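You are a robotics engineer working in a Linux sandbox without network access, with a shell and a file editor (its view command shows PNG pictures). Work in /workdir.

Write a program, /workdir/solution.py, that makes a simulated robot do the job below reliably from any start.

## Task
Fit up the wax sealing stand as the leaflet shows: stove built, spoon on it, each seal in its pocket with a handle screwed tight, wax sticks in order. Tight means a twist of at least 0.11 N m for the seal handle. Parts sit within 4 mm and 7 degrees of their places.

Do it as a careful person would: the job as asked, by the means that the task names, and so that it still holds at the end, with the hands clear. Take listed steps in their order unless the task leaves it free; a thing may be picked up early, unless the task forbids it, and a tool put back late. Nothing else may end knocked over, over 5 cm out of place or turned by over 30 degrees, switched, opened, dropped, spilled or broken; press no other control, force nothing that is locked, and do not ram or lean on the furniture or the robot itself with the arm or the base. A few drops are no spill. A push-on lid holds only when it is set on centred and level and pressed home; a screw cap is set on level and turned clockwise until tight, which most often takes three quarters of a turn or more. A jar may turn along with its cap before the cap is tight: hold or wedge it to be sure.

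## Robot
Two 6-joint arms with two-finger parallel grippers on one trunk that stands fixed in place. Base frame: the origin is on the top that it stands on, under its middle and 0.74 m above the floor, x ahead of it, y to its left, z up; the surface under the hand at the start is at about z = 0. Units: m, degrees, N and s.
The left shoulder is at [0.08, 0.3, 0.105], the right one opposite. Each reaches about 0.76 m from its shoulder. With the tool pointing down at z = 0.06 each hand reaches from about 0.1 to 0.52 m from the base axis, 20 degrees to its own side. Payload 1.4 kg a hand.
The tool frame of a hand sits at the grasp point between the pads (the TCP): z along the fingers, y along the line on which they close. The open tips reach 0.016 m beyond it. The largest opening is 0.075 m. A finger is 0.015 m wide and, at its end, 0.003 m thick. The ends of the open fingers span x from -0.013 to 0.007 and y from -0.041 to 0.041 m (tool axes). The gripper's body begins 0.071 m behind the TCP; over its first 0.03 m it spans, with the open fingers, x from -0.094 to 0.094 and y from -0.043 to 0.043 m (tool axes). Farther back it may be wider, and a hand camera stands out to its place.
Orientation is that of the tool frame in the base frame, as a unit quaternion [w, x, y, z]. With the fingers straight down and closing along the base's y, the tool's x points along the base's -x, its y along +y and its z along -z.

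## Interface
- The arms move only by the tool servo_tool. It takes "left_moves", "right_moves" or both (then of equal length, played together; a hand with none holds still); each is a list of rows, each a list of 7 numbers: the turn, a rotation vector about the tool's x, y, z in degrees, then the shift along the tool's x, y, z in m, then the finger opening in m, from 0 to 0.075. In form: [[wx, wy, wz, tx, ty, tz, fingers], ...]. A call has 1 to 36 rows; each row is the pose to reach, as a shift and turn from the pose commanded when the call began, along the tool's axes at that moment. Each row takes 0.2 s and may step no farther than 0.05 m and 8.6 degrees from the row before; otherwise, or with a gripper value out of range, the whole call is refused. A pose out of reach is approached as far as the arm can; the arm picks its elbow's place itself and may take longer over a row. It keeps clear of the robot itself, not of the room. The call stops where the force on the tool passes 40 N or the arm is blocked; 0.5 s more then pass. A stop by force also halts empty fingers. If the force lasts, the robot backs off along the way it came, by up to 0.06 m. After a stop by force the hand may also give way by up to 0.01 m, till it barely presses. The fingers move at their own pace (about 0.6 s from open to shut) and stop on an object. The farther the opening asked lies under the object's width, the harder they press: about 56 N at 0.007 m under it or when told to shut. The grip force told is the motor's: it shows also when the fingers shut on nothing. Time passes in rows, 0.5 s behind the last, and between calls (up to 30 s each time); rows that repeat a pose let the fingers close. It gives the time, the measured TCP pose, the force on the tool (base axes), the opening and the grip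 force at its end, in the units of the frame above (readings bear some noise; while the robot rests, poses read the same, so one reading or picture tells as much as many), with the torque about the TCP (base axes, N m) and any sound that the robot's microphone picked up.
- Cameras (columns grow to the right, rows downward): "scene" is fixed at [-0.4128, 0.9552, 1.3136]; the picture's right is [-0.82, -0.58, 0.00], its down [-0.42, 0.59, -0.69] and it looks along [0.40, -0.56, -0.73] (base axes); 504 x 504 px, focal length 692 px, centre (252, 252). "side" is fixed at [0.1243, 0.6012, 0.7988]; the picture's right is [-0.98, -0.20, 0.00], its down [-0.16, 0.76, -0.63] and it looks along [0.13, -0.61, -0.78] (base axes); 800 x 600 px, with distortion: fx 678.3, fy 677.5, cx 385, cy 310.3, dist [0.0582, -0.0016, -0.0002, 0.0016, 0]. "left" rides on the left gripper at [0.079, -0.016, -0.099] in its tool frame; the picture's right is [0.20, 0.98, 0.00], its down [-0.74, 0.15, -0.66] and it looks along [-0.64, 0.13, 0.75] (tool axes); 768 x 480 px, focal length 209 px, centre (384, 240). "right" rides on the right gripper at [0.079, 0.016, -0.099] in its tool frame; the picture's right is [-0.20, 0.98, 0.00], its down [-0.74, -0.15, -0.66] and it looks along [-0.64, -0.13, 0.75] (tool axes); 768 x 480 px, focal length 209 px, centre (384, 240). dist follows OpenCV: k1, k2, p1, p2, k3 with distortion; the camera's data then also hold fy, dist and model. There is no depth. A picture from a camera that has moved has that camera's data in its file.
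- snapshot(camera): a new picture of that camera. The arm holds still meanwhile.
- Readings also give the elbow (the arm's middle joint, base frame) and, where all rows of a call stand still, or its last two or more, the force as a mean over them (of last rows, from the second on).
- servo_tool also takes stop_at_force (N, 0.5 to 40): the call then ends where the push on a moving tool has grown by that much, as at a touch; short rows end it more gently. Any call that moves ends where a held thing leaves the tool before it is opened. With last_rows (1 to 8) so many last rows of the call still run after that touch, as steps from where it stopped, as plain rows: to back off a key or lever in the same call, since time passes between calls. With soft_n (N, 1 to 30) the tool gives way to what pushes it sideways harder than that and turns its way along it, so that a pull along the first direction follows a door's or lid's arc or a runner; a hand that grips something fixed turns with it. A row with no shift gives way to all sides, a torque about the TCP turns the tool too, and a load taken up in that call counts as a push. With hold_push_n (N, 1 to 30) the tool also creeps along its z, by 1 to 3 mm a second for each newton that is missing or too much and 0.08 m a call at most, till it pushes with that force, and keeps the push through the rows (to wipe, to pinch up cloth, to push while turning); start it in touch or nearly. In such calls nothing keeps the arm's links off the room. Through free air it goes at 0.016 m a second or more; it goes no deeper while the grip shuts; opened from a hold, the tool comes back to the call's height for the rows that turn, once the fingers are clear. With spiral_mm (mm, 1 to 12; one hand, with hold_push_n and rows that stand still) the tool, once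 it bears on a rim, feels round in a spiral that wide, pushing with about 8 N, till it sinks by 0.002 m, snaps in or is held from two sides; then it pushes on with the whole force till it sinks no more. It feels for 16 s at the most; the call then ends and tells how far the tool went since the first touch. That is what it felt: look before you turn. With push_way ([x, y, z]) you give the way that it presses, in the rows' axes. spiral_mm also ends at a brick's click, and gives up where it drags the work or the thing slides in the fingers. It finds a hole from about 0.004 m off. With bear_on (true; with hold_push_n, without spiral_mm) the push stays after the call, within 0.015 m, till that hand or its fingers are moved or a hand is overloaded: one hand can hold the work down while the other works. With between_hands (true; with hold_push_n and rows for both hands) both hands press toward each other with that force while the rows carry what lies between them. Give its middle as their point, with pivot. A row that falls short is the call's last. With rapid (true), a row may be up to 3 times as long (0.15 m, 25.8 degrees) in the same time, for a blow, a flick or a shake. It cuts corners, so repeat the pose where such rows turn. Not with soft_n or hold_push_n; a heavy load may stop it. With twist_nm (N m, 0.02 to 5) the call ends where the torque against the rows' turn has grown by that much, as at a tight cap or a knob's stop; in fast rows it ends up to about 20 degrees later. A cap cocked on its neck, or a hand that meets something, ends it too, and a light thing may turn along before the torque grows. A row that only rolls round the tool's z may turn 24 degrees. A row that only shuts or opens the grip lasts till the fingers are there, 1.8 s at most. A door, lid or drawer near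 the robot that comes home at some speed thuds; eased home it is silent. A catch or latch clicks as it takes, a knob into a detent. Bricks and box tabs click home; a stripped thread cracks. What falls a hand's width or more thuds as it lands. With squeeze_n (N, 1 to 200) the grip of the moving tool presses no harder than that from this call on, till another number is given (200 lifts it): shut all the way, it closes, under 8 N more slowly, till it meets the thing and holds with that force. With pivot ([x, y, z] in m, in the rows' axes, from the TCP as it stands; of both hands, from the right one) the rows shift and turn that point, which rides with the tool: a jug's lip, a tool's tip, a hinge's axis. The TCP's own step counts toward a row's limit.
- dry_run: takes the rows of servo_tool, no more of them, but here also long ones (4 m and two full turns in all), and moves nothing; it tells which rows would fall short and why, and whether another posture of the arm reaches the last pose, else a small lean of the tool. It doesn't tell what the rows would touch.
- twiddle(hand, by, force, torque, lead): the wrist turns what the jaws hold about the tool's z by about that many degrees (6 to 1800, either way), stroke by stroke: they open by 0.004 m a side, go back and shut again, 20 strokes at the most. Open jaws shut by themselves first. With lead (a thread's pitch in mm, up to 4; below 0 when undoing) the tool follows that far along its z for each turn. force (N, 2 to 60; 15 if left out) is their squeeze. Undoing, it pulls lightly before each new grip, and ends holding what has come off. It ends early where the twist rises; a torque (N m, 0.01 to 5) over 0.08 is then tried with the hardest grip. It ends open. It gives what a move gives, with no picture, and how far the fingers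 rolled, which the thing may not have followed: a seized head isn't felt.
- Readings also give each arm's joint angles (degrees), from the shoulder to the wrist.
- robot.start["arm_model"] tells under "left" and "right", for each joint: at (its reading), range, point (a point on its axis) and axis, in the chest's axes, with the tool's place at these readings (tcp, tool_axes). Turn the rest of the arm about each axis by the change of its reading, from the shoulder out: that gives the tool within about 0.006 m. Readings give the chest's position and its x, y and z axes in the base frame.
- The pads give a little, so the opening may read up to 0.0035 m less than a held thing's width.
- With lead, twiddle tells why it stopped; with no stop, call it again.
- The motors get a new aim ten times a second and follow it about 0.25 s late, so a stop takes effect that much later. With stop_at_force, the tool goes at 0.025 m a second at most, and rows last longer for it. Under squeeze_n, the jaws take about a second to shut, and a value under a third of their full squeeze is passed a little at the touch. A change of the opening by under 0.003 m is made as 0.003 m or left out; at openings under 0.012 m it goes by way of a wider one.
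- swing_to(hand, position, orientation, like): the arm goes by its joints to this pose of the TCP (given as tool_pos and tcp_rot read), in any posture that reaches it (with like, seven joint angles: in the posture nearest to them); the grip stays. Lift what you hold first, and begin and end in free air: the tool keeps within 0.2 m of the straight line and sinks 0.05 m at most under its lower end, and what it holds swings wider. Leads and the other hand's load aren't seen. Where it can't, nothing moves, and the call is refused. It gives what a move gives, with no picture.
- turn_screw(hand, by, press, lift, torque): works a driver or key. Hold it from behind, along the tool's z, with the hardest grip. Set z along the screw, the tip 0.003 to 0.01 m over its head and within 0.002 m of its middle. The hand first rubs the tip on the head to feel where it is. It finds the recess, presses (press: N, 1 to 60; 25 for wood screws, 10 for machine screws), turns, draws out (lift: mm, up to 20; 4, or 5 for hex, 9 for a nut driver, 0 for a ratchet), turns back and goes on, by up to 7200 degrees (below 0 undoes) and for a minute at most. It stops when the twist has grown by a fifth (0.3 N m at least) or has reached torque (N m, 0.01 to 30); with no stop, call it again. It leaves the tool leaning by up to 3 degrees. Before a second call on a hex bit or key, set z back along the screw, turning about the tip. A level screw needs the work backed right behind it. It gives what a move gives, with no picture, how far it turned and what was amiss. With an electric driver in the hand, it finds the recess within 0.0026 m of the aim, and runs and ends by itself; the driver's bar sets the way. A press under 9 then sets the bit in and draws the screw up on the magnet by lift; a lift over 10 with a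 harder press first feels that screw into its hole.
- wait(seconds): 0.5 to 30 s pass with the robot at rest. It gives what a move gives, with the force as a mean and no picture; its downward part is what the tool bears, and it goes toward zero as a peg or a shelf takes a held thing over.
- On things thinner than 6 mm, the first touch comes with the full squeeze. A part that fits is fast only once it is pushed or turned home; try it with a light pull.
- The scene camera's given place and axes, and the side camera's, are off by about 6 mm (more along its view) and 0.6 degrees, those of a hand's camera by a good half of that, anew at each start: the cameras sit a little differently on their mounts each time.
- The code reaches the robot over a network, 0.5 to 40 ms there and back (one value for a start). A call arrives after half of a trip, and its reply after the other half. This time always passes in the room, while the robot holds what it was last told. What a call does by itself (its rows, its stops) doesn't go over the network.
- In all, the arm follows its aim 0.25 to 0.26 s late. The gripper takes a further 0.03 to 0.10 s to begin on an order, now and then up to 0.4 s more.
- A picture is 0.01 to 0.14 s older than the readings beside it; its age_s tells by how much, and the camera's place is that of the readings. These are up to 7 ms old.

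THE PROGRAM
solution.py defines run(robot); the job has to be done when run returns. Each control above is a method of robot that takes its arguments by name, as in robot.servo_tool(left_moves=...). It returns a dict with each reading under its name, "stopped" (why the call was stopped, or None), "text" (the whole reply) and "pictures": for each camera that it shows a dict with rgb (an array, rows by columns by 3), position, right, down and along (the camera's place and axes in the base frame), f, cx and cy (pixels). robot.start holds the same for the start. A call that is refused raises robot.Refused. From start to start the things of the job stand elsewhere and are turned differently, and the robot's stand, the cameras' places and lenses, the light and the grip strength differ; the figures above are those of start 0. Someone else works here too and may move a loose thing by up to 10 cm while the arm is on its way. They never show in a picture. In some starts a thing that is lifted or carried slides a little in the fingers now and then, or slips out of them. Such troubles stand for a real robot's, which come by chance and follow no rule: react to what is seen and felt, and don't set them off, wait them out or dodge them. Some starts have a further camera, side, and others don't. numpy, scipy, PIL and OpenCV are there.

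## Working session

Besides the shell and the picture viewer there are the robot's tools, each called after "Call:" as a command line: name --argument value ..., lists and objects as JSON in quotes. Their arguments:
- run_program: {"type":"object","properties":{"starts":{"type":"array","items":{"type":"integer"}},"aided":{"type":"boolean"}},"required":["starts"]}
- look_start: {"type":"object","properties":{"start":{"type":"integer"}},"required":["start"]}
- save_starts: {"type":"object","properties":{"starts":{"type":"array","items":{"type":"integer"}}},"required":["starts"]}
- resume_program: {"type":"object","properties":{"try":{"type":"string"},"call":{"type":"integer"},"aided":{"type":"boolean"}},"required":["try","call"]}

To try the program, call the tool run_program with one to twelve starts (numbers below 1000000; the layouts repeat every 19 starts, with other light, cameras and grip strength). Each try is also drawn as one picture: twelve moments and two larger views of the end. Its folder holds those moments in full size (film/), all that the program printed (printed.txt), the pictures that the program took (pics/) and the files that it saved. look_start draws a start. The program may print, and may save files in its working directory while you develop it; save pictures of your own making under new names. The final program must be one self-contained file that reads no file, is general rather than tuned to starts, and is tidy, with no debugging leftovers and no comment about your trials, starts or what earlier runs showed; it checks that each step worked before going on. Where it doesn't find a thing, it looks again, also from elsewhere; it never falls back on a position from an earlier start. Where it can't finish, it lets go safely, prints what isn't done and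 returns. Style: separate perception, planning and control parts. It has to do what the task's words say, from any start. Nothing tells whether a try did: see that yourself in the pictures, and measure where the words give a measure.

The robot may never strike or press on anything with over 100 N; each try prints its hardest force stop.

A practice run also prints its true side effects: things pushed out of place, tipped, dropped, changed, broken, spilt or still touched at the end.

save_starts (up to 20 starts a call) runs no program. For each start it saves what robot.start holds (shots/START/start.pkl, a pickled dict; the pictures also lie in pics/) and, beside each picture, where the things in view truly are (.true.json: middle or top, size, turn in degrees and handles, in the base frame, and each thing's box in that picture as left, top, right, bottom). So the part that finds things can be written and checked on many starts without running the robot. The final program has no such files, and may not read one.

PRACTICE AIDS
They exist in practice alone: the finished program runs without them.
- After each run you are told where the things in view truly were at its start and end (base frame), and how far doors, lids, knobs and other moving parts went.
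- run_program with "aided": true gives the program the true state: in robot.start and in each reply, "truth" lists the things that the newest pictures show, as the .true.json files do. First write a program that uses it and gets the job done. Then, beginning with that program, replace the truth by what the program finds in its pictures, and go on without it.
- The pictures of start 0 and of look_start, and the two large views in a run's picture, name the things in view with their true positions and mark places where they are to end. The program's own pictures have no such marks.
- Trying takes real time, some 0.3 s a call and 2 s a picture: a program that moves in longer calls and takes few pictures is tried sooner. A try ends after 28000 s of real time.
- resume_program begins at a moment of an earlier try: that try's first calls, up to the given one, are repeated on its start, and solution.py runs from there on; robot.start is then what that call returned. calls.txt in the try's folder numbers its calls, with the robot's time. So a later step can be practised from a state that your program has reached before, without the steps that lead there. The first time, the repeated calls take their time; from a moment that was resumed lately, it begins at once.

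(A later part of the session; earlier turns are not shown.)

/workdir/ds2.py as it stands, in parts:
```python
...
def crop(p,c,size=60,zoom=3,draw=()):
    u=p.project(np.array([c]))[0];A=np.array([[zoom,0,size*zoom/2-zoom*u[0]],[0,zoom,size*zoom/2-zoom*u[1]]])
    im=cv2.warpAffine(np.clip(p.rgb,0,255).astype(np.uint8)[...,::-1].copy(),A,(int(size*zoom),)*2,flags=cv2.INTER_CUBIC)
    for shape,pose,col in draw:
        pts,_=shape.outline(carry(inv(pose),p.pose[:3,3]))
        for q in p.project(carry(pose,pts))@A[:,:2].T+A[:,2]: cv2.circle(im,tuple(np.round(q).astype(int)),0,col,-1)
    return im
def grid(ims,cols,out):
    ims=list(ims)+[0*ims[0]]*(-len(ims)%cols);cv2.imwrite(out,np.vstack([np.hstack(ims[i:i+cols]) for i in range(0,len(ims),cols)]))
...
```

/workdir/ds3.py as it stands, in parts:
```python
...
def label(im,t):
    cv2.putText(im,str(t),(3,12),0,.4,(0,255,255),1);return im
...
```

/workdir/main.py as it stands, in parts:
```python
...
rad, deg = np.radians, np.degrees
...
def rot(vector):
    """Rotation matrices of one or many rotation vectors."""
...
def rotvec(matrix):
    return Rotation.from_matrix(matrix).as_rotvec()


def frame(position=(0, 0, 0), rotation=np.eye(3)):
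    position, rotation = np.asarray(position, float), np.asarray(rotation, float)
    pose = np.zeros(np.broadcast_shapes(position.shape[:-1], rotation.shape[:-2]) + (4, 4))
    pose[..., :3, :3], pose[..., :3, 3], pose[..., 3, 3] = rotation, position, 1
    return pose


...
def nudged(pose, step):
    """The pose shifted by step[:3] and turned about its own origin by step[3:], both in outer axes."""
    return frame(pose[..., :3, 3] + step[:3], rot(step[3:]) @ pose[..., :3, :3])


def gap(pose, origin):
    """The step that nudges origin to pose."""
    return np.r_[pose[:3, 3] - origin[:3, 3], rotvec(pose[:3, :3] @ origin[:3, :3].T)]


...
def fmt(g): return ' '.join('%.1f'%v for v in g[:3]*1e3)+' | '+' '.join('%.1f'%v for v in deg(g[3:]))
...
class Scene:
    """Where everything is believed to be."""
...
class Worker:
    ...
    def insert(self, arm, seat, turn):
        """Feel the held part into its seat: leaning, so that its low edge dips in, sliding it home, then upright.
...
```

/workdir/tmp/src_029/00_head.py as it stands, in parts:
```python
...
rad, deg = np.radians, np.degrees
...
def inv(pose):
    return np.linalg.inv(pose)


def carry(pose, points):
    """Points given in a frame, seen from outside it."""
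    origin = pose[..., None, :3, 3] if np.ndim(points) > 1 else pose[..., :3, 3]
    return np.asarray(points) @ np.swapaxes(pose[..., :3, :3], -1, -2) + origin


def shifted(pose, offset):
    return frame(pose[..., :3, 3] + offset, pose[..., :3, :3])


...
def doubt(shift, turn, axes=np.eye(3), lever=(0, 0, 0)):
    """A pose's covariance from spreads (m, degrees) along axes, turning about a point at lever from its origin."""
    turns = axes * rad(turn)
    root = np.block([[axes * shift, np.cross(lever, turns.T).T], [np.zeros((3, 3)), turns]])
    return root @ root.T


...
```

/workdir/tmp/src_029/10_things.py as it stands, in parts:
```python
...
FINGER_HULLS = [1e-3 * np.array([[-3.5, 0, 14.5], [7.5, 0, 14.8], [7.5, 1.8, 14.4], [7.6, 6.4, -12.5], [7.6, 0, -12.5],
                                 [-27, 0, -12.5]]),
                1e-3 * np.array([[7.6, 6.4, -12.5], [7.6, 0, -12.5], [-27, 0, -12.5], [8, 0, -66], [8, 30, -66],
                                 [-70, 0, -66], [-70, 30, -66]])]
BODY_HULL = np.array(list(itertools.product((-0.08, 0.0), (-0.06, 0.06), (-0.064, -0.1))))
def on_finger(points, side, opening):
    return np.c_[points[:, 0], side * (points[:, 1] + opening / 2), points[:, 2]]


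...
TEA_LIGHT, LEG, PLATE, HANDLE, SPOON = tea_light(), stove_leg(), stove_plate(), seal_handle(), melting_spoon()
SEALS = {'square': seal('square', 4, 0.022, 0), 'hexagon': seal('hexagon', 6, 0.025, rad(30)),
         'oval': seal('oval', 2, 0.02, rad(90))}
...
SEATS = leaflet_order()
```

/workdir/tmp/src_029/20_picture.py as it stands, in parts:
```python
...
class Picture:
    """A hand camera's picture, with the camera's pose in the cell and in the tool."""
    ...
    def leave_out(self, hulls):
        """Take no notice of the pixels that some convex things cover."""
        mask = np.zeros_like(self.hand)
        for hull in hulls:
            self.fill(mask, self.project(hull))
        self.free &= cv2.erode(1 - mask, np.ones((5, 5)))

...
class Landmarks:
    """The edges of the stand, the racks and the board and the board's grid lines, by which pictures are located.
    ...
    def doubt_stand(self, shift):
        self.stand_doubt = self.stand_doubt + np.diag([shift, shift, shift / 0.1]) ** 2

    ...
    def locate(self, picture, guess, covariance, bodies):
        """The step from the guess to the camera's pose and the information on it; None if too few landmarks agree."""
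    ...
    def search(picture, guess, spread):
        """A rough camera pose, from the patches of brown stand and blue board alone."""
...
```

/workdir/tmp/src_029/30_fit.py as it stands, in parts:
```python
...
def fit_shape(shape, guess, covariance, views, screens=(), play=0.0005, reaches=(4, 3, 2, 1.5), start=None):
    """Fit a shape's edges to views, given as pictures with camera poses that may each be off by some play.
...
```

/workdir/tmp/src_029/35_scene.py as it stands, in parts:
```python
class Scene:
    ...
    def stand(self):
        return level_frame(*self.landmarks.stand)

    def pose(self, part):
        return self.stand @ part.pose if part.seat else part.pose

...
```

View /workdir/runs/029_start2013/pics/384_left.png

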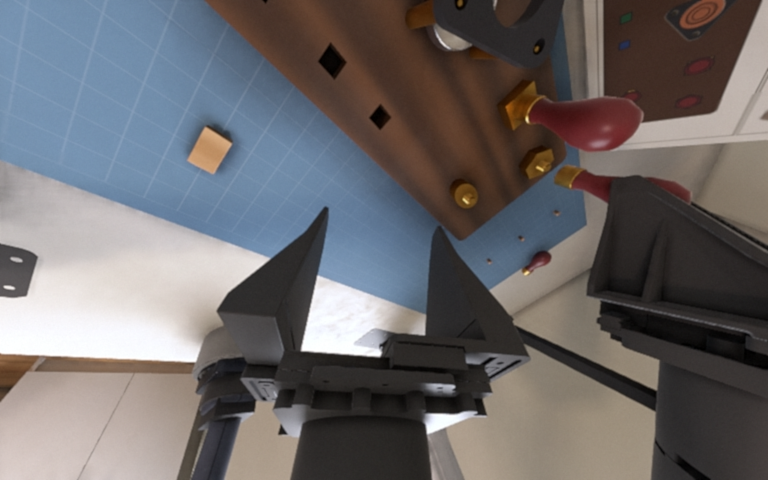

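```bash
cd /workdir && sed -n 205,329p src/20_picture.py; cat > tmp/loc.py <<'E'
import sys,os,json; sys.path.insert(0,'/workdir')
from ds3 import *
import main
main.log=lambda *a:0
def load(run,name,S,opening,sc,bodies=()):
    d=f'/workdir/runs/{run}/pics/';j=json.load(open(d+name+'.json'));side=name.split('_')[1]
    j['rgb']=cv2.imread(d+name+'.png')[...,::-1]
    sg=1 if side=='right' else -1
    M=frame([.0789,.016*sg,-.0991],rot(rotvec(np.array([[-.2*sg,.98,0],[-.74,-.15*sg,-.66],[-.64,-.13*sg,.75]]).T)))
    p=Picture(j,M,opening)
    G=frame(np.array(j['position'])-np.r_[S,0],rot(rotvec(np.array([j['right'],j['down'],j['along']]).T)))
    best=None
    for k in range(3):
        sp=np.r_[[.012]*3,rad([4]*3)]
        R_=Landmarks.search(p,G,sp*(1+.3*k))
        cov=np.diag(np.r_[[.005]*3,rad([1.5]*3)]**2)
        f=sc.landmarks.locate(p,R_,cov,list(bodies))
        if f: p.pose=nudged(R_,f[0]);p.located=True;p.raw=G;return p
    p.pose=R_;p.located=False;p.raw=G;return p
E
cat > tmp/a2013.py <<'E'
import sys; sys.path.insert(0,'/workdir/tmp')
from loc import *
sc=Scene();sc.landmarks.doubt_stand(.002);P={}
for n in ['401_right','407_right','373_right','376_right','379_right','384_left','389_right','391_right','393_right','397_right','399_right']:
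    p=P[n]=load('029_start2013',n,[.407,.04],.026 if 'right' in n and n<'397' else .05 if n<'400' and 'right' in n else .075,sc);print(n,p.located,fmt(gap(p.pose,p.raw)),sc.landmarks.stand*1e3,flush=True)
pickle.dump((P,sc.landmarks.stand),open('/workdir/tmp/a2013.pkl','wb'))
E
./py tmp/a2013.py
```

```text
class Landmarks:
    """The edges of the stand, the racks and the board and the board's grid lines, by which pictures are located.
    The stand is loose on the board, so its x, y and turn are estimated along with each picture."""

    OPENING, RIM, RACK, BORDER, LINE = range(5)

    def __init__(self):
        # Each group has its edges, its kind, and +1 or -1 if only the edges far from or near to the camera count.
        groups = [(along_edges(at_height(corners, STAND_TOP), 0.004), self.OPENING, 0) for corners in OPENINGS]
        groups.append((along_edges(at_height(STAND, STAND_TOP), 0.008, margin=0.01), self.RIM, 1))
        groups += [(along_edges(at_height(rack, z), 0.005, margin=0.002), self.RACK, side)
                   for rack in RACKS for z, side in [(RACK_TOP, 1), (BOARD_TOP, -1)]]
        groups.append((along_edges(at_height(BOARD, BOARD_TOP), 0.012), self.BORDER, 0))
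        xs, ys = np.arange(-0.21, 0.1, GRID), np.arange(-0.36, 0.37, GRID)
        lines = [[(x, ys[0]), (x, ys[-1])] for x in xs] + [[(xs[0], y), (xs[-1], y)] for y in ys]
        groups += [(along_edges(at_height(line, BOARD_TOP), GRID, False), self.LINE, 0) for line in lines]
        self.points, self.directions = (np.vstack([group[0][i] for group in groups]) for i in (0, 1))
        self.kinds, self.sides = (np.concatenate([np.full(len(group[0][0]), group[i]) for group in groups])
                                  for i in (1, 2))
        self.stand, self.stand_doubt = np.zeros(3), np.zeros((3, 3))

    def doubt_stand(self, shift):
        self.stand_doubt = self.stand_doubt + np.diag([shift, shift, shift / 0.1]) ** 2

    def placed(self, stand):
        return np.where(self.kinds[:, None] <= self.RIM, carry(level_frame(*stand), self.points), self.points)

    def match(self, picture, pose, stand, reach, bare, mat):
        """Which landmarks are in view, the pixels where they are seen, their normals, and whether they were found."""
        points, kinds = self.placed(stand), self.kinds
        pixels, tangents, scale = picture.edge_frames(points, self.directions, pose)
        rays = points - pose[:3, 3]
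        distance = np.linalg.norm(rays, axis=1)
        crossing = pose[:3, 3] + rays * (STAND_TOP - pose[2, 3]) / np.minimum(rays[:, 2:], -1e-3)
        behind = (np.abs(carry(inv(level_frame(*stand)), [crossing, points])[..., :2]) < STAND[0]).all(2).any(0)
        across = np.cross(self.directions, Z)
        spacing = np.abs(np.sum((picture.project(points + GRID * across, pose) - pixels) * normals_of(tangents), 1))
        usable = (picture.within(bare, pixels) & (rays @ pose[:3, 2] > 0.02) & (distance < 0.4)
                  & (-rays[:, 2] > 0.2 * distance) & ~(behind & (kinds > self.RIM))
                  & (self.sides * np.sum(rays * across, 1) >= 0)
                  & ((kinds != self.LINE) | (picture.within(mat, pixels) & (spacing > max(8, 2 * reach)))))
        seen, found = pixels.copy(), np.zeros(len(points), bool)
        chosen = usable & (kinds <= self.RACK)
        if chosen.any():
            seen[chosen], strengths = find_steps(picture.rgb, pixels[chosen], tangents[chosen], reach)
            found[chosen] = strengths > 0.08
        chosen = usable & (kinds == self.BORDER)
        if chosen.any():
            seen[chosen], strengths = find_steps(picture.blueness, pixels[chosen], tangents[chosen], reach, False)
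            found[chosen] = strengths > 0.04
        chosen = usable & (kinds == self.LINE)
        if chosen.any():
            seen[chosen], strengths = find_lines(picture.brightness, pixels[chosen], tangents[chosen], reach,
                                                 0.75 * GRID * scale[chosen])
            found[chosen] = (strengths > 0.006) & (strengths < 0.2)
        return usable, seen[usable], normals_of(tangents[usable]), found[usable]

    def align(self, picture, guess, covariance, step, reaches, masks):
        """Fit the camera's and the stand's poses to the landmarks, beginning a step away from what is expected."""
        stiffness = np.linalg.inv(covariance)
        for reach in reaches:
            usable, seen, normals, found = self.match(picture, nudged(guess, step[:6]), self.stand + step[6:],
                                                      reach, *masks)
            for scale in (reach / 2, reach / 4, reach / 6):
                points, kinds = self.placed(self.stand + step[6:])[usable], self.kinds[usable]
                errors, slopes = picture.misfit(nudged(guess, step[:6]), points, seen, normals)
                by_stand = -np.c_[slopes[:, :2], np.cross(points, slopes[:, :3])[:, 2]]
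                slopes = np.c_[slopes, by_stand * (kinds[:, None] <= self.RIM)]
                weighted = slopes.T * (robust_weights(errors, scale) * found / 4)
                information = weighted @ slopes
                step = step - np.linalg.solve(information + stiffness, weighted @ errors + stiffness @ step)
        agree = found & (np.abs(errors) < 0.7)
        share = min((group.sum() + 15) / (len(group) + 20) for group in (agree, agree[kinds <= self.RACK]))
        merit = agree.sum() + agree[kinds != self.LINE].sum() - 2 * step @ stiffness @ step
        Alignment.last = np.bincount(kinds[agree], minlength=5)  # DEV
        return Alignment(step, stiffness, information, agree.sum(), share, merit)

    def locate(self, picture, guess, covariance, bodies):
        """The step from the guess to the camera's pose and the information on it; None if too few landmarks agree."""
        masks = (picture.free & cv2.erode(1 - picture.silhouette(bodies, guess), np.ones((7, 7))),
                 cv2.erode(picture.blue.astype(np.uint8), np.ones((7, 7))))
        self.doubt_stand(0.0001)
        best = self.align(picture, guess, block_diag(covariance, self.stand_doubt), np.zeros(9), (5, 3, 2), masks)
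        # Where the landmarks disagree, the arm may be further off than it should be, or the stand has been shoved.
        wide = block_diag(3 * covariance, self.stand_doubt + np.diag([0.002, 0.002, 0.02]) ** 2)
        draws, to_beat = np.random.default_rng(0), best.merit + 25
        for size in np.linspace(0, 1, 24):
            if best.share < 0.58:
                step = draws.multivariate_normal(np.zeros(9), size * wide)
                other = self.align(picture, guess, wide, step, (8, 6, 4, 3, 2), masks)
                best, to_beat = (other, other.merit) if other.merit > to_beat else (best, to_beat)
        picture.counts = np.r_[best.counts, int(100 * best.share)]  # DEV
        if best.count < 30 or best.share < 0.35:
            return None
        left = np.linalg.inv(best.information + best.stiffness)
        self.stand, self.stand_doubt = self.stand + best.step[6:], left[6:, 6:]
        return best.step[:6], np.linalg.inv(left[:6, :6]) - best.stiffness[:6, :6]

    @staticmethod
    def search(picture, guess, spread):
        """A rough camera pose, from the patches of brown stand and blue board alone."""
        pixels = np.mgrid[0:picture.size[0]:9, 0:picture.size[1]:9].reshape(2, -1).T
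        rays = picture.rays(pixels)
        keep = picture.within(picture.free, pixels) & (unit(rays) @ guess[2, :3] < -0.35)
        rays, (columns, rows) = rays[keep], pixels[keep].T
        blue, brown = picture.blue[rows, columns], picture.blueness[rows, columns] < -0.25

        def agreement(step):
            pose = nudged(guess, step)
            directions = rays @ pose[:3, :3].T
            slopes = directions[:, :2] / directions[:, 2:]
            top, foot = (pose[:2, 3] + slopes * (z - pose[2, 3]) for z in (STAND_TOP, BOARD_TOP))
            stand = (np.abs(top) < STAND[0]).all(1) | (np.abs(foot) < STAND[0]).all(1)
            board = ((foot < BOARD[0]) & (foot > BOARD[2])).all(1) & ~stand
            return (np.sum(board == blue) + np.sum(stand == brown)) / (2 * len(rays))

        draws, mean, covariance = np.random.default_rng(0), np.zeros(6), np.diag(np.square(spread))
        for _ in range(14):
            steps = draws.multivariate_normal(mean, covariance, 250)
            scores = np.array([agreement(step) - 0.001 * np.sum((step / spread) ** 2) for step in steps])
            elite = steps[np.argsort(-scores)[:30]]
            mean, covariance = elite.mean(0), 0.25 * covariance + np.cov(elite.T)
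        return nudged(guess, mean)


401_right True -5.0 1.8 3.0 | 1.5 -0.6 -0.7 [0.  0.  1.2]
407_right True -3.4 1.2 5.9 | 1.4 -0.6 -0.9 [0.1 0.1 1.5]
373_right True -5.7 -1.1 -0.3 | 1.4 -1.2 -1.6 [0.1 0.1 1.5]
376_right True -4.5 -0.3 -1.4 | 1.1 -0.9 -1.6 [0.1 0.1 1.5]
379_right True -4.4 -0.4 1.2 | 1.5 0.1 -0.4 [ 0.1  0.3 -0.1]
384_left True -5.0 7.3 2.6 | -0.4 -1.7 2.5 [-0.1  0.3  1.2]
389_right True -6.3 -2.3 0.3 | 2.0 -0.4 0.3 [-0.   0.4 -7.9]
391_right True -4.5 0.0 1.5 | 1.7 -0.0 -0.1 [0.  0.1 0.6]
393_right True -4.4 -0.1 1.4 | 1.7 -0.0 -0.0 [-0.1  0.1  0.9]
397_right True -5.1 -0.3 1.2 | 1.6 0.1 0.1 [-0.1  0.1  1.5]
399_right True -4.8 -0.1 0.5 | 1.6 0.1 -0.1 [-0.   0.2  1.6]
```

```bash
cd /workdir && cat > tmp/b2013.py <<'E'
import sys; sys.path.insert(0,'/workdir/tmp')
from loc import *
P,st=pickle.load(open('/workdir/tmp/a2013.pkl','rb'));sc=Scene();sc.landmarks.stand=st
seat=[s for s in SEATS if s.kind is HANDLE][1];T=sc.stand@seat.pose;print(T[:3,3]*1e3)
rng=np.random.default_rng(0)
def search(G,views,cov,n=60):
    best=None
    for k in range(n):
        f=fit_shape(HANDLE.shape,G,cov,views,(),.0001,(6,4,3,2,1.5),nudged(G,rng.multivariate_normal(np.zeros(6),cov/2)))
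        if best is None or f.support>best.support: best=f
    return best
def show(n,H): print(n,'foot',((H[:3,3]-T[:3,3])*1e3).round(1),'axis',deg(H[:2,2]).round(1))
a,b=P['379_right'],P['384_left']
tool=a.pose@inv(a.mount);b.leave_out([carry(tool,on_finger(h,np.sign((inv(tool)@b.pose)[1,3]),.026)) for h in FINGER_HULLS]+[carry(tool,BODY_HULL)])
G=shifted(T,.022*Z);f=search(G,[(a,a.pose),(b,b.pose)],doubt([.004]*3,[8,8,1]));print(f.count,f.support);show('379',f.pose)
C=inv(a.pose)@f.pose;print('in tool',(inv(tool)@f.pose).round(4)[:3,2:]*[1,1e3])
ims=[]
for n in ['376_right','379_right','384_left','389_right','391_right','393_right','397_right']:
    p=P[n];H=f.pose if 'left' in n else p.pose@C
    if 'right' in n:
        g=search(H,[(p,p.pose)],HANDLE.doubt(H,[.002]*3,[4,4,1]),20);show(n,H);show('   own %.2f'%g.support,g.pose)
    c=carry(H,.012*Z);size=209*.07/np.linalg.norm(c-p.pose[:3,3])
    S=sc.stand@[s for s in SEATS if 'hexagon' in s.kind.name][0].pose
    ims.append(label(cv2.resize(crop(p,c,size,400/size,[(HANDLE.shape,H,(0,255,0)),(SEALS['hexagon'].shape,S,(255,0,0))]),(400,400)),n))
grid(ims[1:],3,'/workdir/tmp/v.png')
E
./py tmp/b2013.py
```

```text
[  36.1 -105.8   53.4]
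170 0.5279584984412958
379 foot [-1.4  2.8 21.3] axis [6.9 3.1]
in tool [[-0.9 41.5]
 [-0.   2.5]
 [-0.5 30.9]]
376_right foot [ -37.6 -236.4   -5.8] axis [-5.4 56.8]
   own 0.75 foot [ -36.8 -235.3   -7.2] axis [-5.1 56.7]
379_right foot [-1.4  2.8 21.3] axis [6.9 3.1]
   own 0.69 foot [-0.4  2.7 22.4] axis [7.4 2.1]
389_right foot [-1.6  3.7 11. ] axis [6.  3.3]
   own 0.69 foot [-0.6  3.2 12.1] axis [6.3 2.5]
391_right foot [-0.5  2.4  3.4] axis [-0.1 -0.3]
   own 0.69 foot [-0.   1.4  4.6] axis [ 0.5 -0.5]
393_right foot [-0.4  2.4  3.4] axis [-0.2 -0.3]
   own 0.67 foot [0.1 1.4 4.6] axis [ 0.4 -0.4]
397_right foot [-0.3  2.5  3.4] axis [-0.2 -0.3]
   own 0.67 foot [-0.3  2.2  4.2] axis [-1.   4.2]
```

View /workdir/tmp/v.png

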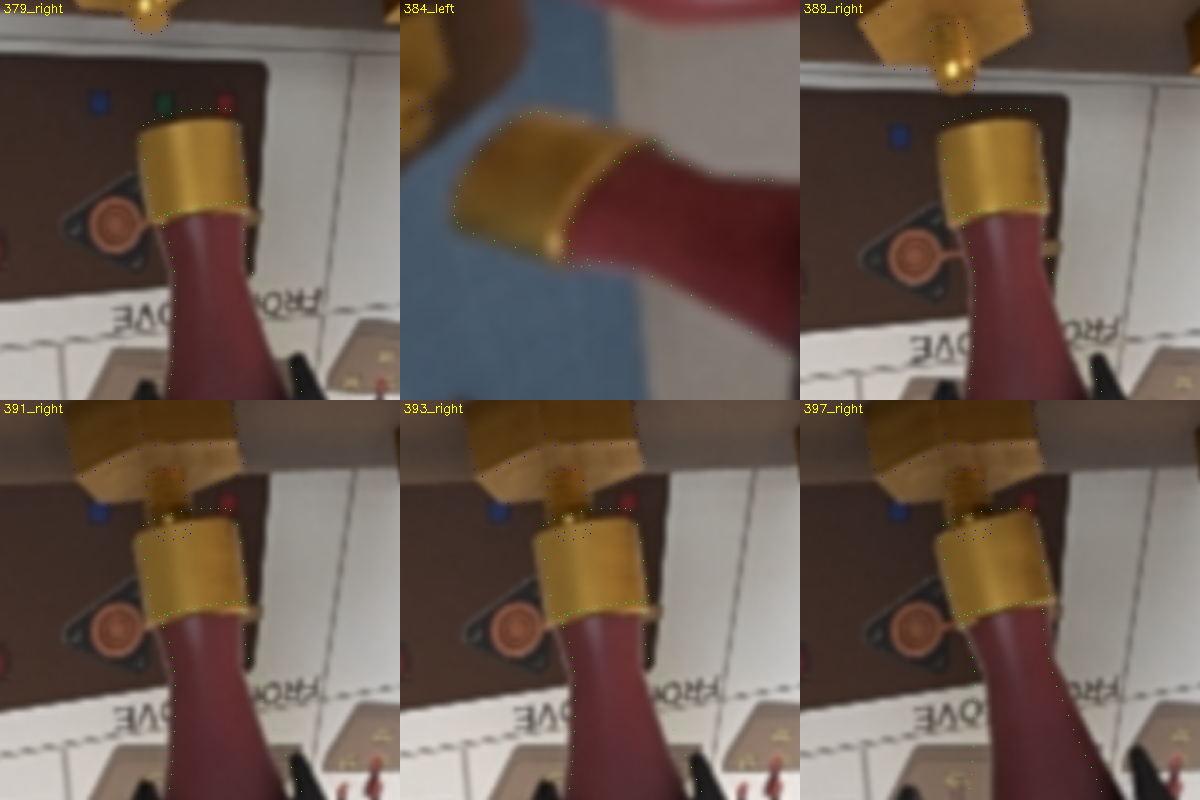

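```bash
cd /workdir; grep -h WITNESS runs/02[0-8]_*/my.txt | grep "T(" | awk '{print}' | sed 's/.*WITNESS//' | cut -c1-130 | tail -60; cat > tmp/a2022.py <<'E'
import sys; sys.path.insert(0,'/workdir/tmp')
from loc import *
sc=Scene();sc.landmarks.doubt_stand(.002);P={}
for n,o in [(617,.075),(620,.075),(622,.075),(625,.075),(628,.024),(631,.024),(634,.024),(650,.026),(653,.026),(656,.075),(658,.075),(660,.075),(664,.024),(667,.024),(670,.024),(974,.075),(976,.075),(978,.075),(980,.075)]:
    p=P[n]=load('029_start2022','%d_left'%n,[.407,.04],o,sc);print(n,p.located,fmt(gap(p.pose,p.raw)),sc.landmarks.stand*1e3,flush=True)
pickle.dump((P,sc.landmarks.stand),open('/workdir/tmp/a2022.pkl','wb'))
E
./py tmp/a2022.py
```

```text
 2 [  47. -242.  -12.] -0.0 -0.0 -0.1 | 0.0 -0.0 0.0 121 0.54 0.56 T(2 0 -0 t8/9)
 2 [  65. -232.  -15.] 0.1 0.0 -0.2 | -0.0 -0.0 -0.0 123 0.54 0.54 T(1 0 -0 t8/8)
 2 [-79. 124.  18.] -0.1 0.2 0.5 | -0.0 -0.6 0.1 205 0.38 0.38 T(0 1 0 t8/8)
 2 [-136. -141.  -11.] 0.6 0.2 1.9 | -1.4 0.7 1.0 189 0.36 0.45 T(-0 0 -1 t3/2)
 2 [  78. -187.  -60.] -5.5 0.2 -15.4 | -0.1 -0.2 0.0 112 0.36 0.57 T(0 -0 1 t9/9)
 2 [  88. -156.  -64.] -0.3 0.3 -0.9 | -0.1 0.1 0.1 149 0.62 0.65 T(0 -0 1 t8/8)
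 2 [-44. 165.  -4.] 1.4 0.3 -2.0 | -0.1 0.5 0.2 191 0.55 0.62 T(1 0 -0 t8/8)
 2 [-53. 157.   6.] 0.6 0.2 -0.4 | -0.1 -0.6 0.2 177 0.50 0.55 T(-0 -0 0 t8/9)
 2 [  10. -241.  -21.] 0.2 0.0 -1.2 | -0.0 0.2 -0.0 137 0.59 0.65 T(-0 -0 0 t8/8)
 2 [ 23. 193. -99.] 0.6 0.2 0.0 | -0.1 -1.0 0.1 159 0.45 0.50 T(1 -1 0 t7/9)
 2 [  10.  186. -110.] -0.9 -0.1 0.9 | 0.0 -0.6 -0.0 163 0.60 0.63 T(0 -0 -1 t8/10)
 2 [ 21. 197. -95.] -0.2 -0.2 0.2 | 0.1 -0.2 -0.1 162 0.49 0.51 T(0 -0 -1 t8/10)
 2 [-108. -153.  -14.] 1.6 0.2 0.2 | -0.1 0.3 0.1 102 0.52 0.62 T(0 0 1 t10/9)
 2 [-94. 224. -96.] -0.3 1.7 1.5 | -8.1 -0.3 3.0 283 0.41 0.55 T(0 0 -1 t7/8)
 2 [  63. -230.    9.] -0.9 -0.1 0.9 | 0.0 0.1 0.0 124 0.41 0.50 T(1 0 -0 t8/8)
 2 [-39. 211.  55.] 0.8 0.3 -0.4 | -0.1 0.6 0.2 187 0.53 0.56 T(0 0 -0 t9/9)
 2 [-143. -146.   17.] 2.0 0.0 1.0 | -0.0 0.8 0.0 88 0.48 0.55 T(0 0 1 t11/11)
 2 [-15. 206. -54.] 0.2 -0.0 -0.0 | -0.0 0.0 0.0 160 0.53 0.53 T(1 0 2 t8/8)
 2 [   3. -231.   15.] 0.4 0.3 -0.4 | -0.2 0.4 0.1 67 0.71 0.72 T(0 -1 1 t10/10)
 2 [ -28. -199.  -14.] 1.4 0.2 -4.9 | -0.1 0.1 0.0 62 0.42 0.52 T(-3 3 3 t10/10)
 2 [ -40. -209.  -46.] 1.4 0.0 -0.1 | -0.0 -0.4 0.0 91 0.27 0.42 T(1 -0 8 t9/172)
 2 [ -39. -243.  -13.] -0.7 -0.0 -0.8 | 0.0 1.4 -0.0 90 0.29 0.45 T(1 -2 7 t12/167)
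 2 [ 29. 171. -84.] -0.6 -0.2 0.4 | 0.1 -0.5 -0.1 68 0.66 0.69 T(1 -1 7 t10/170)
 2 [ 28. 170. -88.] -0.4 -0.2 1.1 | 0.1 -0.2 -0.1 69 0.56 0.64 T(1 0 6 t10/169)
 2 [ 28. 170. -85.] -0.4 -0.1 1.1 | 0.0 -0.3 -0.0 71 0.63 0.67 T(1 -0 6 t10/169)
 2 [  7. 154. -83.] 0.3 -0.2 0.1 | 0.1 -0.3 -0.1 62 0.75 0.78 T(-1 -1 7 t10/170)
 2 [ 23. 170. -85.] -0.6 -0.2 1.2 | 0.1 -0.1 -0.1 63 0.55 0.60 T(1 0 6 t11/169)
 2 [ 13. 136. -90.] -0.7 -0.2 0.4 | 0.1 -0.7 -0.1 65 0.66 0.68 T(-0 -0 7 t10/170)
 2 [ 33. 152. -85.] -0.1 -0.1 0.0 | 0.1 -0.1 -0.0 66 0.59 0.59 T(0 -1 7 t10/170)
 2 [  23. -190.  -32.] 0.7 0.6 -1.1 | -0.2 -0.3 0.3 133 0.48 0.63 T(-0 -1 1 t7/173)
 2 [  -3. -143.  -58.] -0.5 0.4 0.6 | -0.2 -0.0 0.2 119 0.54 0.56 T(-1 -1 -1 t8/172)
 2 [  12. -157.  -34.] 0.1 0.1 -0.9 | -0.0 -0.0 0.0 108 0.58 0.62 T(-0 -0 1 t9/171)
 2 [  23. -114.  -84.] 1.3 0.1 -3.5 | 0.0 0.3 0.0 169 0.25 0.57 T(-0 -0 1 t8/172)
 2 [ -45. -219.  -85.] 0.0 0.2 0.7 | -0.0 0.8 0.1 171 0.50 0.57 T(-0 0 0 t10/170)
 2 [ -51. -186.    7.] -0.3 0.3 -2.0 | -0.2 0.0 0.1 65 0.44 0.58 T(-2 0 8 t10/170)
 2 [ -45. -187.   14.] -0.8 0.4 -0.9 | -0.2 -0.2 0.1 63 0.56 0.70 T(-1 0 8 t10/170)
 2 [-23. 178. -92.] 0.8 0.0 0.4 | -0.0 0.0 0.0 42 0.63 0.67 T(-1 1 7 t10/170)
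 2 [ -61. -177.  -13.] 1.1 0.2 -0.6 | -0.1 0.8 0.1 71 0.66 0.69 T(-1 0 8 t10/170)
 2 [  19. -230.  -80.] 0.9 0.0 0.4 | -0.0 -0.4 0.0 89 0.37 0.48 T(0 -0 2 t10/10)
 2 [  61. -235.   -8.] -0.8 0.4 -0.5 | -0.2 -0.1 0.2 143 0.64 0.67 T(-0 0 1 t8/8)
 2 [ -17. -201.  -79.] 0.6 0.2 -1.1 | -0.1 0.4 0.1 63 0.64 0.68 T(0 -1 1 t10/10)
 2 [ -46. -224.  -23.] 1.4 0.2 -2.2 | -0.1 3.2 0.1 89 0.58 0.64 T(-0 -0 1 t12/12)
 2 [  60. -158.  -82.] 1.6 0.3 -2.0 | -0.1 1.2 0.1 148 0.56 0.60 T(-1 -1 1 t8/8)
 2 [  3. 216. -44.] 0.3 -0.6 -1.2 | 0.2 0.4 -0.3 97 0.59 0.59 T(-0 1 1 t9/171)
 2 [ 26. 196.  -3.] 0.5 -0.6 -0.6 | 0.1 -0.1 -0.3 162 0.70 0.74 T(-0 0 1 t8/172)
 2 [-21. 186. -16.] -0.6 0.1 0.5 | -0.0 -0.1 0.0 168 0.69 0.71 T(-1 0 0 t9/171)
 2 [ 140. -122.  -47.] 0.2 -0.1 -0.1 | -0.1 -0.3 -0.3 164 0.44 0.46 T(0 0 -0 t8/8)
 2 [ 124. -141.  -50.] 0.9 -0.0 -0.6 | 0.0 -0.1 0.0 167 0.43 0.48 T(0 -0 1 t8/8)
 2 [ 141. -127.  -46.] -0.6 -0.2 0.4 | -0.1 -0.4 -0.3 167 0.45 0.48 T(0 -0 0 t9/8)
 2 [ 139. -125.  -46.] 0.6 -0.1 0.8 | -0.1 1.1 -0.1 167 0.44 0.48 T(1 1 0 t8/7)
 1 [ 78.  19. -99.] -0.2 -0.0 -0.3 | 0.0 -0.2 0.0 38 0.39 0.44 T(-0 -0 1 t7/8)
 2 [-18. 180. -23.] -0.3 -0.1 0.1 | 0.1 -0.0 -0.1 154 0.64 0.66 T(-1 0 -1 t8/9)
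 2 [-38. 236.   7.] 0.4 0.2 0.1 | -0.1 -0.0 0.1 158 0.55 0.56 T(0 -0 1 t8/9)
 2 [  23. -253.  -35.] 0.5 -0.1 -2.5 | 0.1 -1.2 -0.0 132 0.44 0.75 T(-0 -1 1 t8/8)
 2 [   6. -163.  -97.] -2.1 0.1 1.2 | -0.0 -2.1 0.0 134 0.52 0.62 T(-0 -1 1 t7/8)
 2 [  35. -214.   -9.] 1.1 -0.2 -1.7 | 0.1 0.0 -0.1 145 0.54 0.77 T(-0 0 1 t8/8)
 2 [-106. -158.   22.] -1.1 -0.4 1.5 | 0.2 -0.0 -0.1 141 0.56 0.64 T(1 1 0 t9/8)
 2 [-106. -161.   54.] -0.7 0.2 -1.9 | -0.1 0.3 0.1 134 0.52 0.60 T(-1 -0 1 t8/8)
 2 [  2. 246. -24.] 1.0 -0.1 -0.4 | 0.1 0.2 -0.1 99 0.63 0.66 T(-0 -0 1 t8/173)
 2 [ -36. -183.  -80.] -0.6 0.2 -1.2 | -0.1 0.1 0.1 109 0.72 0.76 T(-0 0 1 t9/171)
617 True 5.7 -0.0 -6.0 | 2.2 -0.2 1.4 [-0.3  0.4  0. ]
620 True 4.2 -2.6 -5.6 | 2.0 0.0 1.2 [-0.6  0.4  1.2]
622 True 3.4 -2.3 -5.7 | 2.0 0.5 1.4 [-0.5  0.4  1.5]
625 True 3.6 -2.1 -6.2 | 2.4 0.1 1.3 [-0.5  0.4  1.5]
628 True 4.5 -0.9 -5.7 | 2.3 -0.3 1.0 [-0.5  0.4  1.8]
631 True 4.5 -0.6 -5.5 | 2.2 -0.3 1.0 [-0.5  0.4  1.8]
634 True 4.6 -20.7 -5.9 | 2.4 -0.4 1.2 [-0.5  0.4  1.8]
650 True 8.4 4.1 -7.7 | 0.3 0.8 1.4 [-0.8  0.4  4.9]
653 True 7.6 3.3 -8.3 | 0.4 0.7 1.2 [-0.6  0.3  2.6]
656 True 8.1 1.9 -7.6 | 0.6 1.0 1.6 [-0.6  0.2  2.1]
658 True 5.1 1.8 -7.0 | 0.4 0.8 1.2 [-0.6  0.2  2.7]
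660 True 7.1 2.4 -7.3 | 0.3 1.1 1.5 [-0.6  0.2  2.7]
664 True 1.5 0.6 -7.1 | 1.7 -0.2 1.5 [-0.6  0.3  2.4]
667 True 1.9 0.7 -7.0 | 1.7 -0.3 1.5 [-0.5  0.4  2.8]
670 True 1.7 -0.4 -6.9 | 1.6 -0.3 1.3 [-0.5  0.4  2.3]
974 True 8.2 -3.0 -11.7 | 2.1 0.7 1.6 [ 1.6  0.1 15.1]
976 False 7.8 -14.2 -36.4 | -1.1 -1.4 2.2 [ 1.6  0.1 15.1]
978 False 3.8 0.7 -12.7 | 1.4 0.2 1.3 [ 1.6  0.1 15.1]
980 True 4.5 1.3 -8.6 | 0.8 0.9 1.3 [ 1.6  0.1 14.9]
```

```bash
cd /workdir && ls && wc -l src/* final.py solution.py && cmp solution.py tmp/final_029.py && echo same
```

```text
__pycache__
ana1.py
ana2.py
ba.py
ba_run.py
build.sh
dev.py
ds2.py
ds3.py
ds4.py
errm.py
errm2.py
final.py
fing.py
fing2.py
fixd.py
kin.py
loc0.py
loc_run.py
main.py
mkds.py
orth.py
pics
py
replay.py
runs
shots
shp.py
solution.py
src
start0
t1.py
tmp
tools_cam.py
tools_mont.py
xp.py
   154 src/00_head.py
    15 src/01_dev.py
    74 src/05_solid.py
   374 src/10_things.py
   329 src/20_picture.py
    76 src/30_fit.py
   106 src/35_scene.py
   216 src/37_find.py
   176 src/40_kin.py
   296 src/45_plan.py
   190 src/60_arm.py
   368 src/70_skills.py
   122 src/80_job.py
  2449 final.py
  2449 solution.py
  7394 total
same
```

```bash
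cd /workdir && cat src/80_job.py
```

```text
# ================================================================================================= the job's steps

class Job:
    MOST_FAILURES, MOST_TROUBLES = 8, 30  # at one seat in a round, and in all

    def __init__(self, robot):
        self.scene = Scene()
        self.worker = Worker(robot, self.scene)
        self.upset = None  # where trouble came up that is not yet cleared
        self.failures, self.troubles = Counter(), 0

    def is_done(self, seat):
        part = self.scene.occupant(seat)
        return part is not None and (part.tight or not seat.thread)

    def next_seat(self):
        return next((seat for seat in SEATS if not self.is_done(seat) and self.failures[seat] < self.MOST_FAILURES
                     and all(map(self.scene.occupant, seat.covers))), None)

    def take_stock(self):
        pictures = self.worker.survey(self.scene.ground(0.05), 0.31, 1, self.worker.get_bearings(), 3)
        self.scene.place_leaflet(pictures)
        Finder(self.scene, pictures).find(self.scene.parts)
        log('stock', [(p.kind.name, p.pose is not None and (carry(p.pose, p.kind.middle) * 1e3).round(), p.pose is not None and true_at(p, self.scene)) for p in self.scene.parts])

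    def at_hand(self, kind):
        """The loose parts of a kind; they are sought if none is known."""
        parts = [part for part in self.scene.parts if part.kind is kind and not part.seat]
        if all(part.pose is None for part in parts):
            self.worker.seek(parts)
        if all(part.pose is None for part in parts):
            raise Impasse(f'no {kind.name} is to be found')
        return [part for part in parts if part.pose is not None]

    def plan(self, seat):
        """The part that goes to a seat most easily, and the plan for it. One is staged first if that is far easier."""
        def cheapest(planner):
            plans = {part: planner(self.worker.arms, kind, part.pose, targets, reliefs[part]) for part in reliefs}
            options = [(plan.cost, part, plan) for part, plan in plans.items() if plan]
            return min(options, key=itemgetter(0), default=(np.inf, None, None))

        kind = seat.kind
        for stagings in range(3):
            targets = self.scene.stand @ seat.pose @ kind.symmetry
            reliefs = {part: Relief(self.scene.bodies([part])) for part in self.at_hand(kind)}
            direct = cheapest(plan_move)
            cost, part, plan = cheapest(plan_staging) if direct[0] > 6 and stagings < 2 else direct
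            if cost + 2 >= direct[0]:
                break
            log(' staging', part.kind.name, plan.arm.side, plan.target[:3, 3] * 1e3, cost, direct[0])
            self.worker.pick(part, plan)
            self.worker.set_down(plan.arm, plan.target)
        if direct[2] is None:
            self.dislodge(list(reliefs))
            raise Impasse(f'there is no way to take the {kind.name} to its place')
        return direct[1:]

    def dislodge(self, parts):
        """Look again at some parts that cannot be taken, and push one that is hemmed in out into the open."""
        self.worker.review(parts)
        for part in parts:
            relief = Relief(self.scene.bodies([part]))
            if part.pose is not None and (plan := plan_shove(self.worker.arms, part.kind, part.pose, relief)):
                log(' shoving', part.kind.name, plan[0].side, plan[1][[0, -1], :3, 3] * 1e3)
                return self.worker.shove(part, *plan)

    def fill(self, seat):
        """Bring a loose part to a seat, and screw it down if the seat has a thread."""
        if not self.scene.occupant(seat) and not any(self.scene.accept(part, seat) for part in self.at_hand(seat.kind)):
            part, plan = self.plan(seat)
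            log(part.kind.name, plan.arm.side, '%.2f' % plan.cost, deg(plan.arm.path_of(np.array([part.pose, plan.target]) @ plan.grasp)).round().tolist(), 't', now(self))
            turn = inv(self.scene.stand @ seat.pose) @ plan.target
            self.worker.pick(part, plan)
            self.worker.place(plan.arm, seat, turn)
        if not self.is_done(seat):
            self.worker.tighten(self.scene.occupant(seat))

    def attempt(self, action, *arguments):
        """Try an action, after clearing up any earlier trouble; returns the trouble that it ran into, if any."""
        try:
            if self.upset is not None:
                self.worker.recover(self.upset)
                self.upset = None
            action(*arguments)
        except Trouble as trouble:
            print(f'Trouble: {trouble}.')
            log('TROUBLE', trouble, 't', now(self), where())
            dev_cap(self)
            self.troubles += 1
            arm = self.worker.arms[0]
            arm.kinematics.shun(arm.joints, 0.6)
            self.upset = arm.tool[:3, 3] if self.upset is None else self.upset
            return trouble

    def build(self):
        """Fill the seats; then inspect the stand, and do again what is amiss."""
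        for _ in range(3):
            while self.troubles < self.MOST_TROUBLES and (seat := self.next_seat()):
                if trouble := self.attempt(self.fill, seat):
                    self.failures[seat] += 3 if isinstance(trouble, Impasse) else 1
            log('inspect', now(self))
            self.failures.clear()
            if not self.attempt(self.worker.review, self.scene.parts) and not self.next_seat():
                break

    def persist(self, action, *arguments):
        """Try an action till it goes through, three times at most; returns whether it did."""
        return any(not self.attempt(action, *arguments) for _ in range(3))

    def do(self):
        if self.persist(self.take_stock):
            self.persist(self.worker.seek, self.scene.parts)
            self.scene.unseen = []
            self.build()
        self.persist(self.worker.withdraw)
        undone = [seat.kind.name for seat in SEATS if not self.is_done(seat)]
        print(f'Not done: {", ".join(undone)}.' if undone else 'The stand is fitted up.')
        log('END', undone, now(self))


def run(robot):
    Job(robot).do()
```

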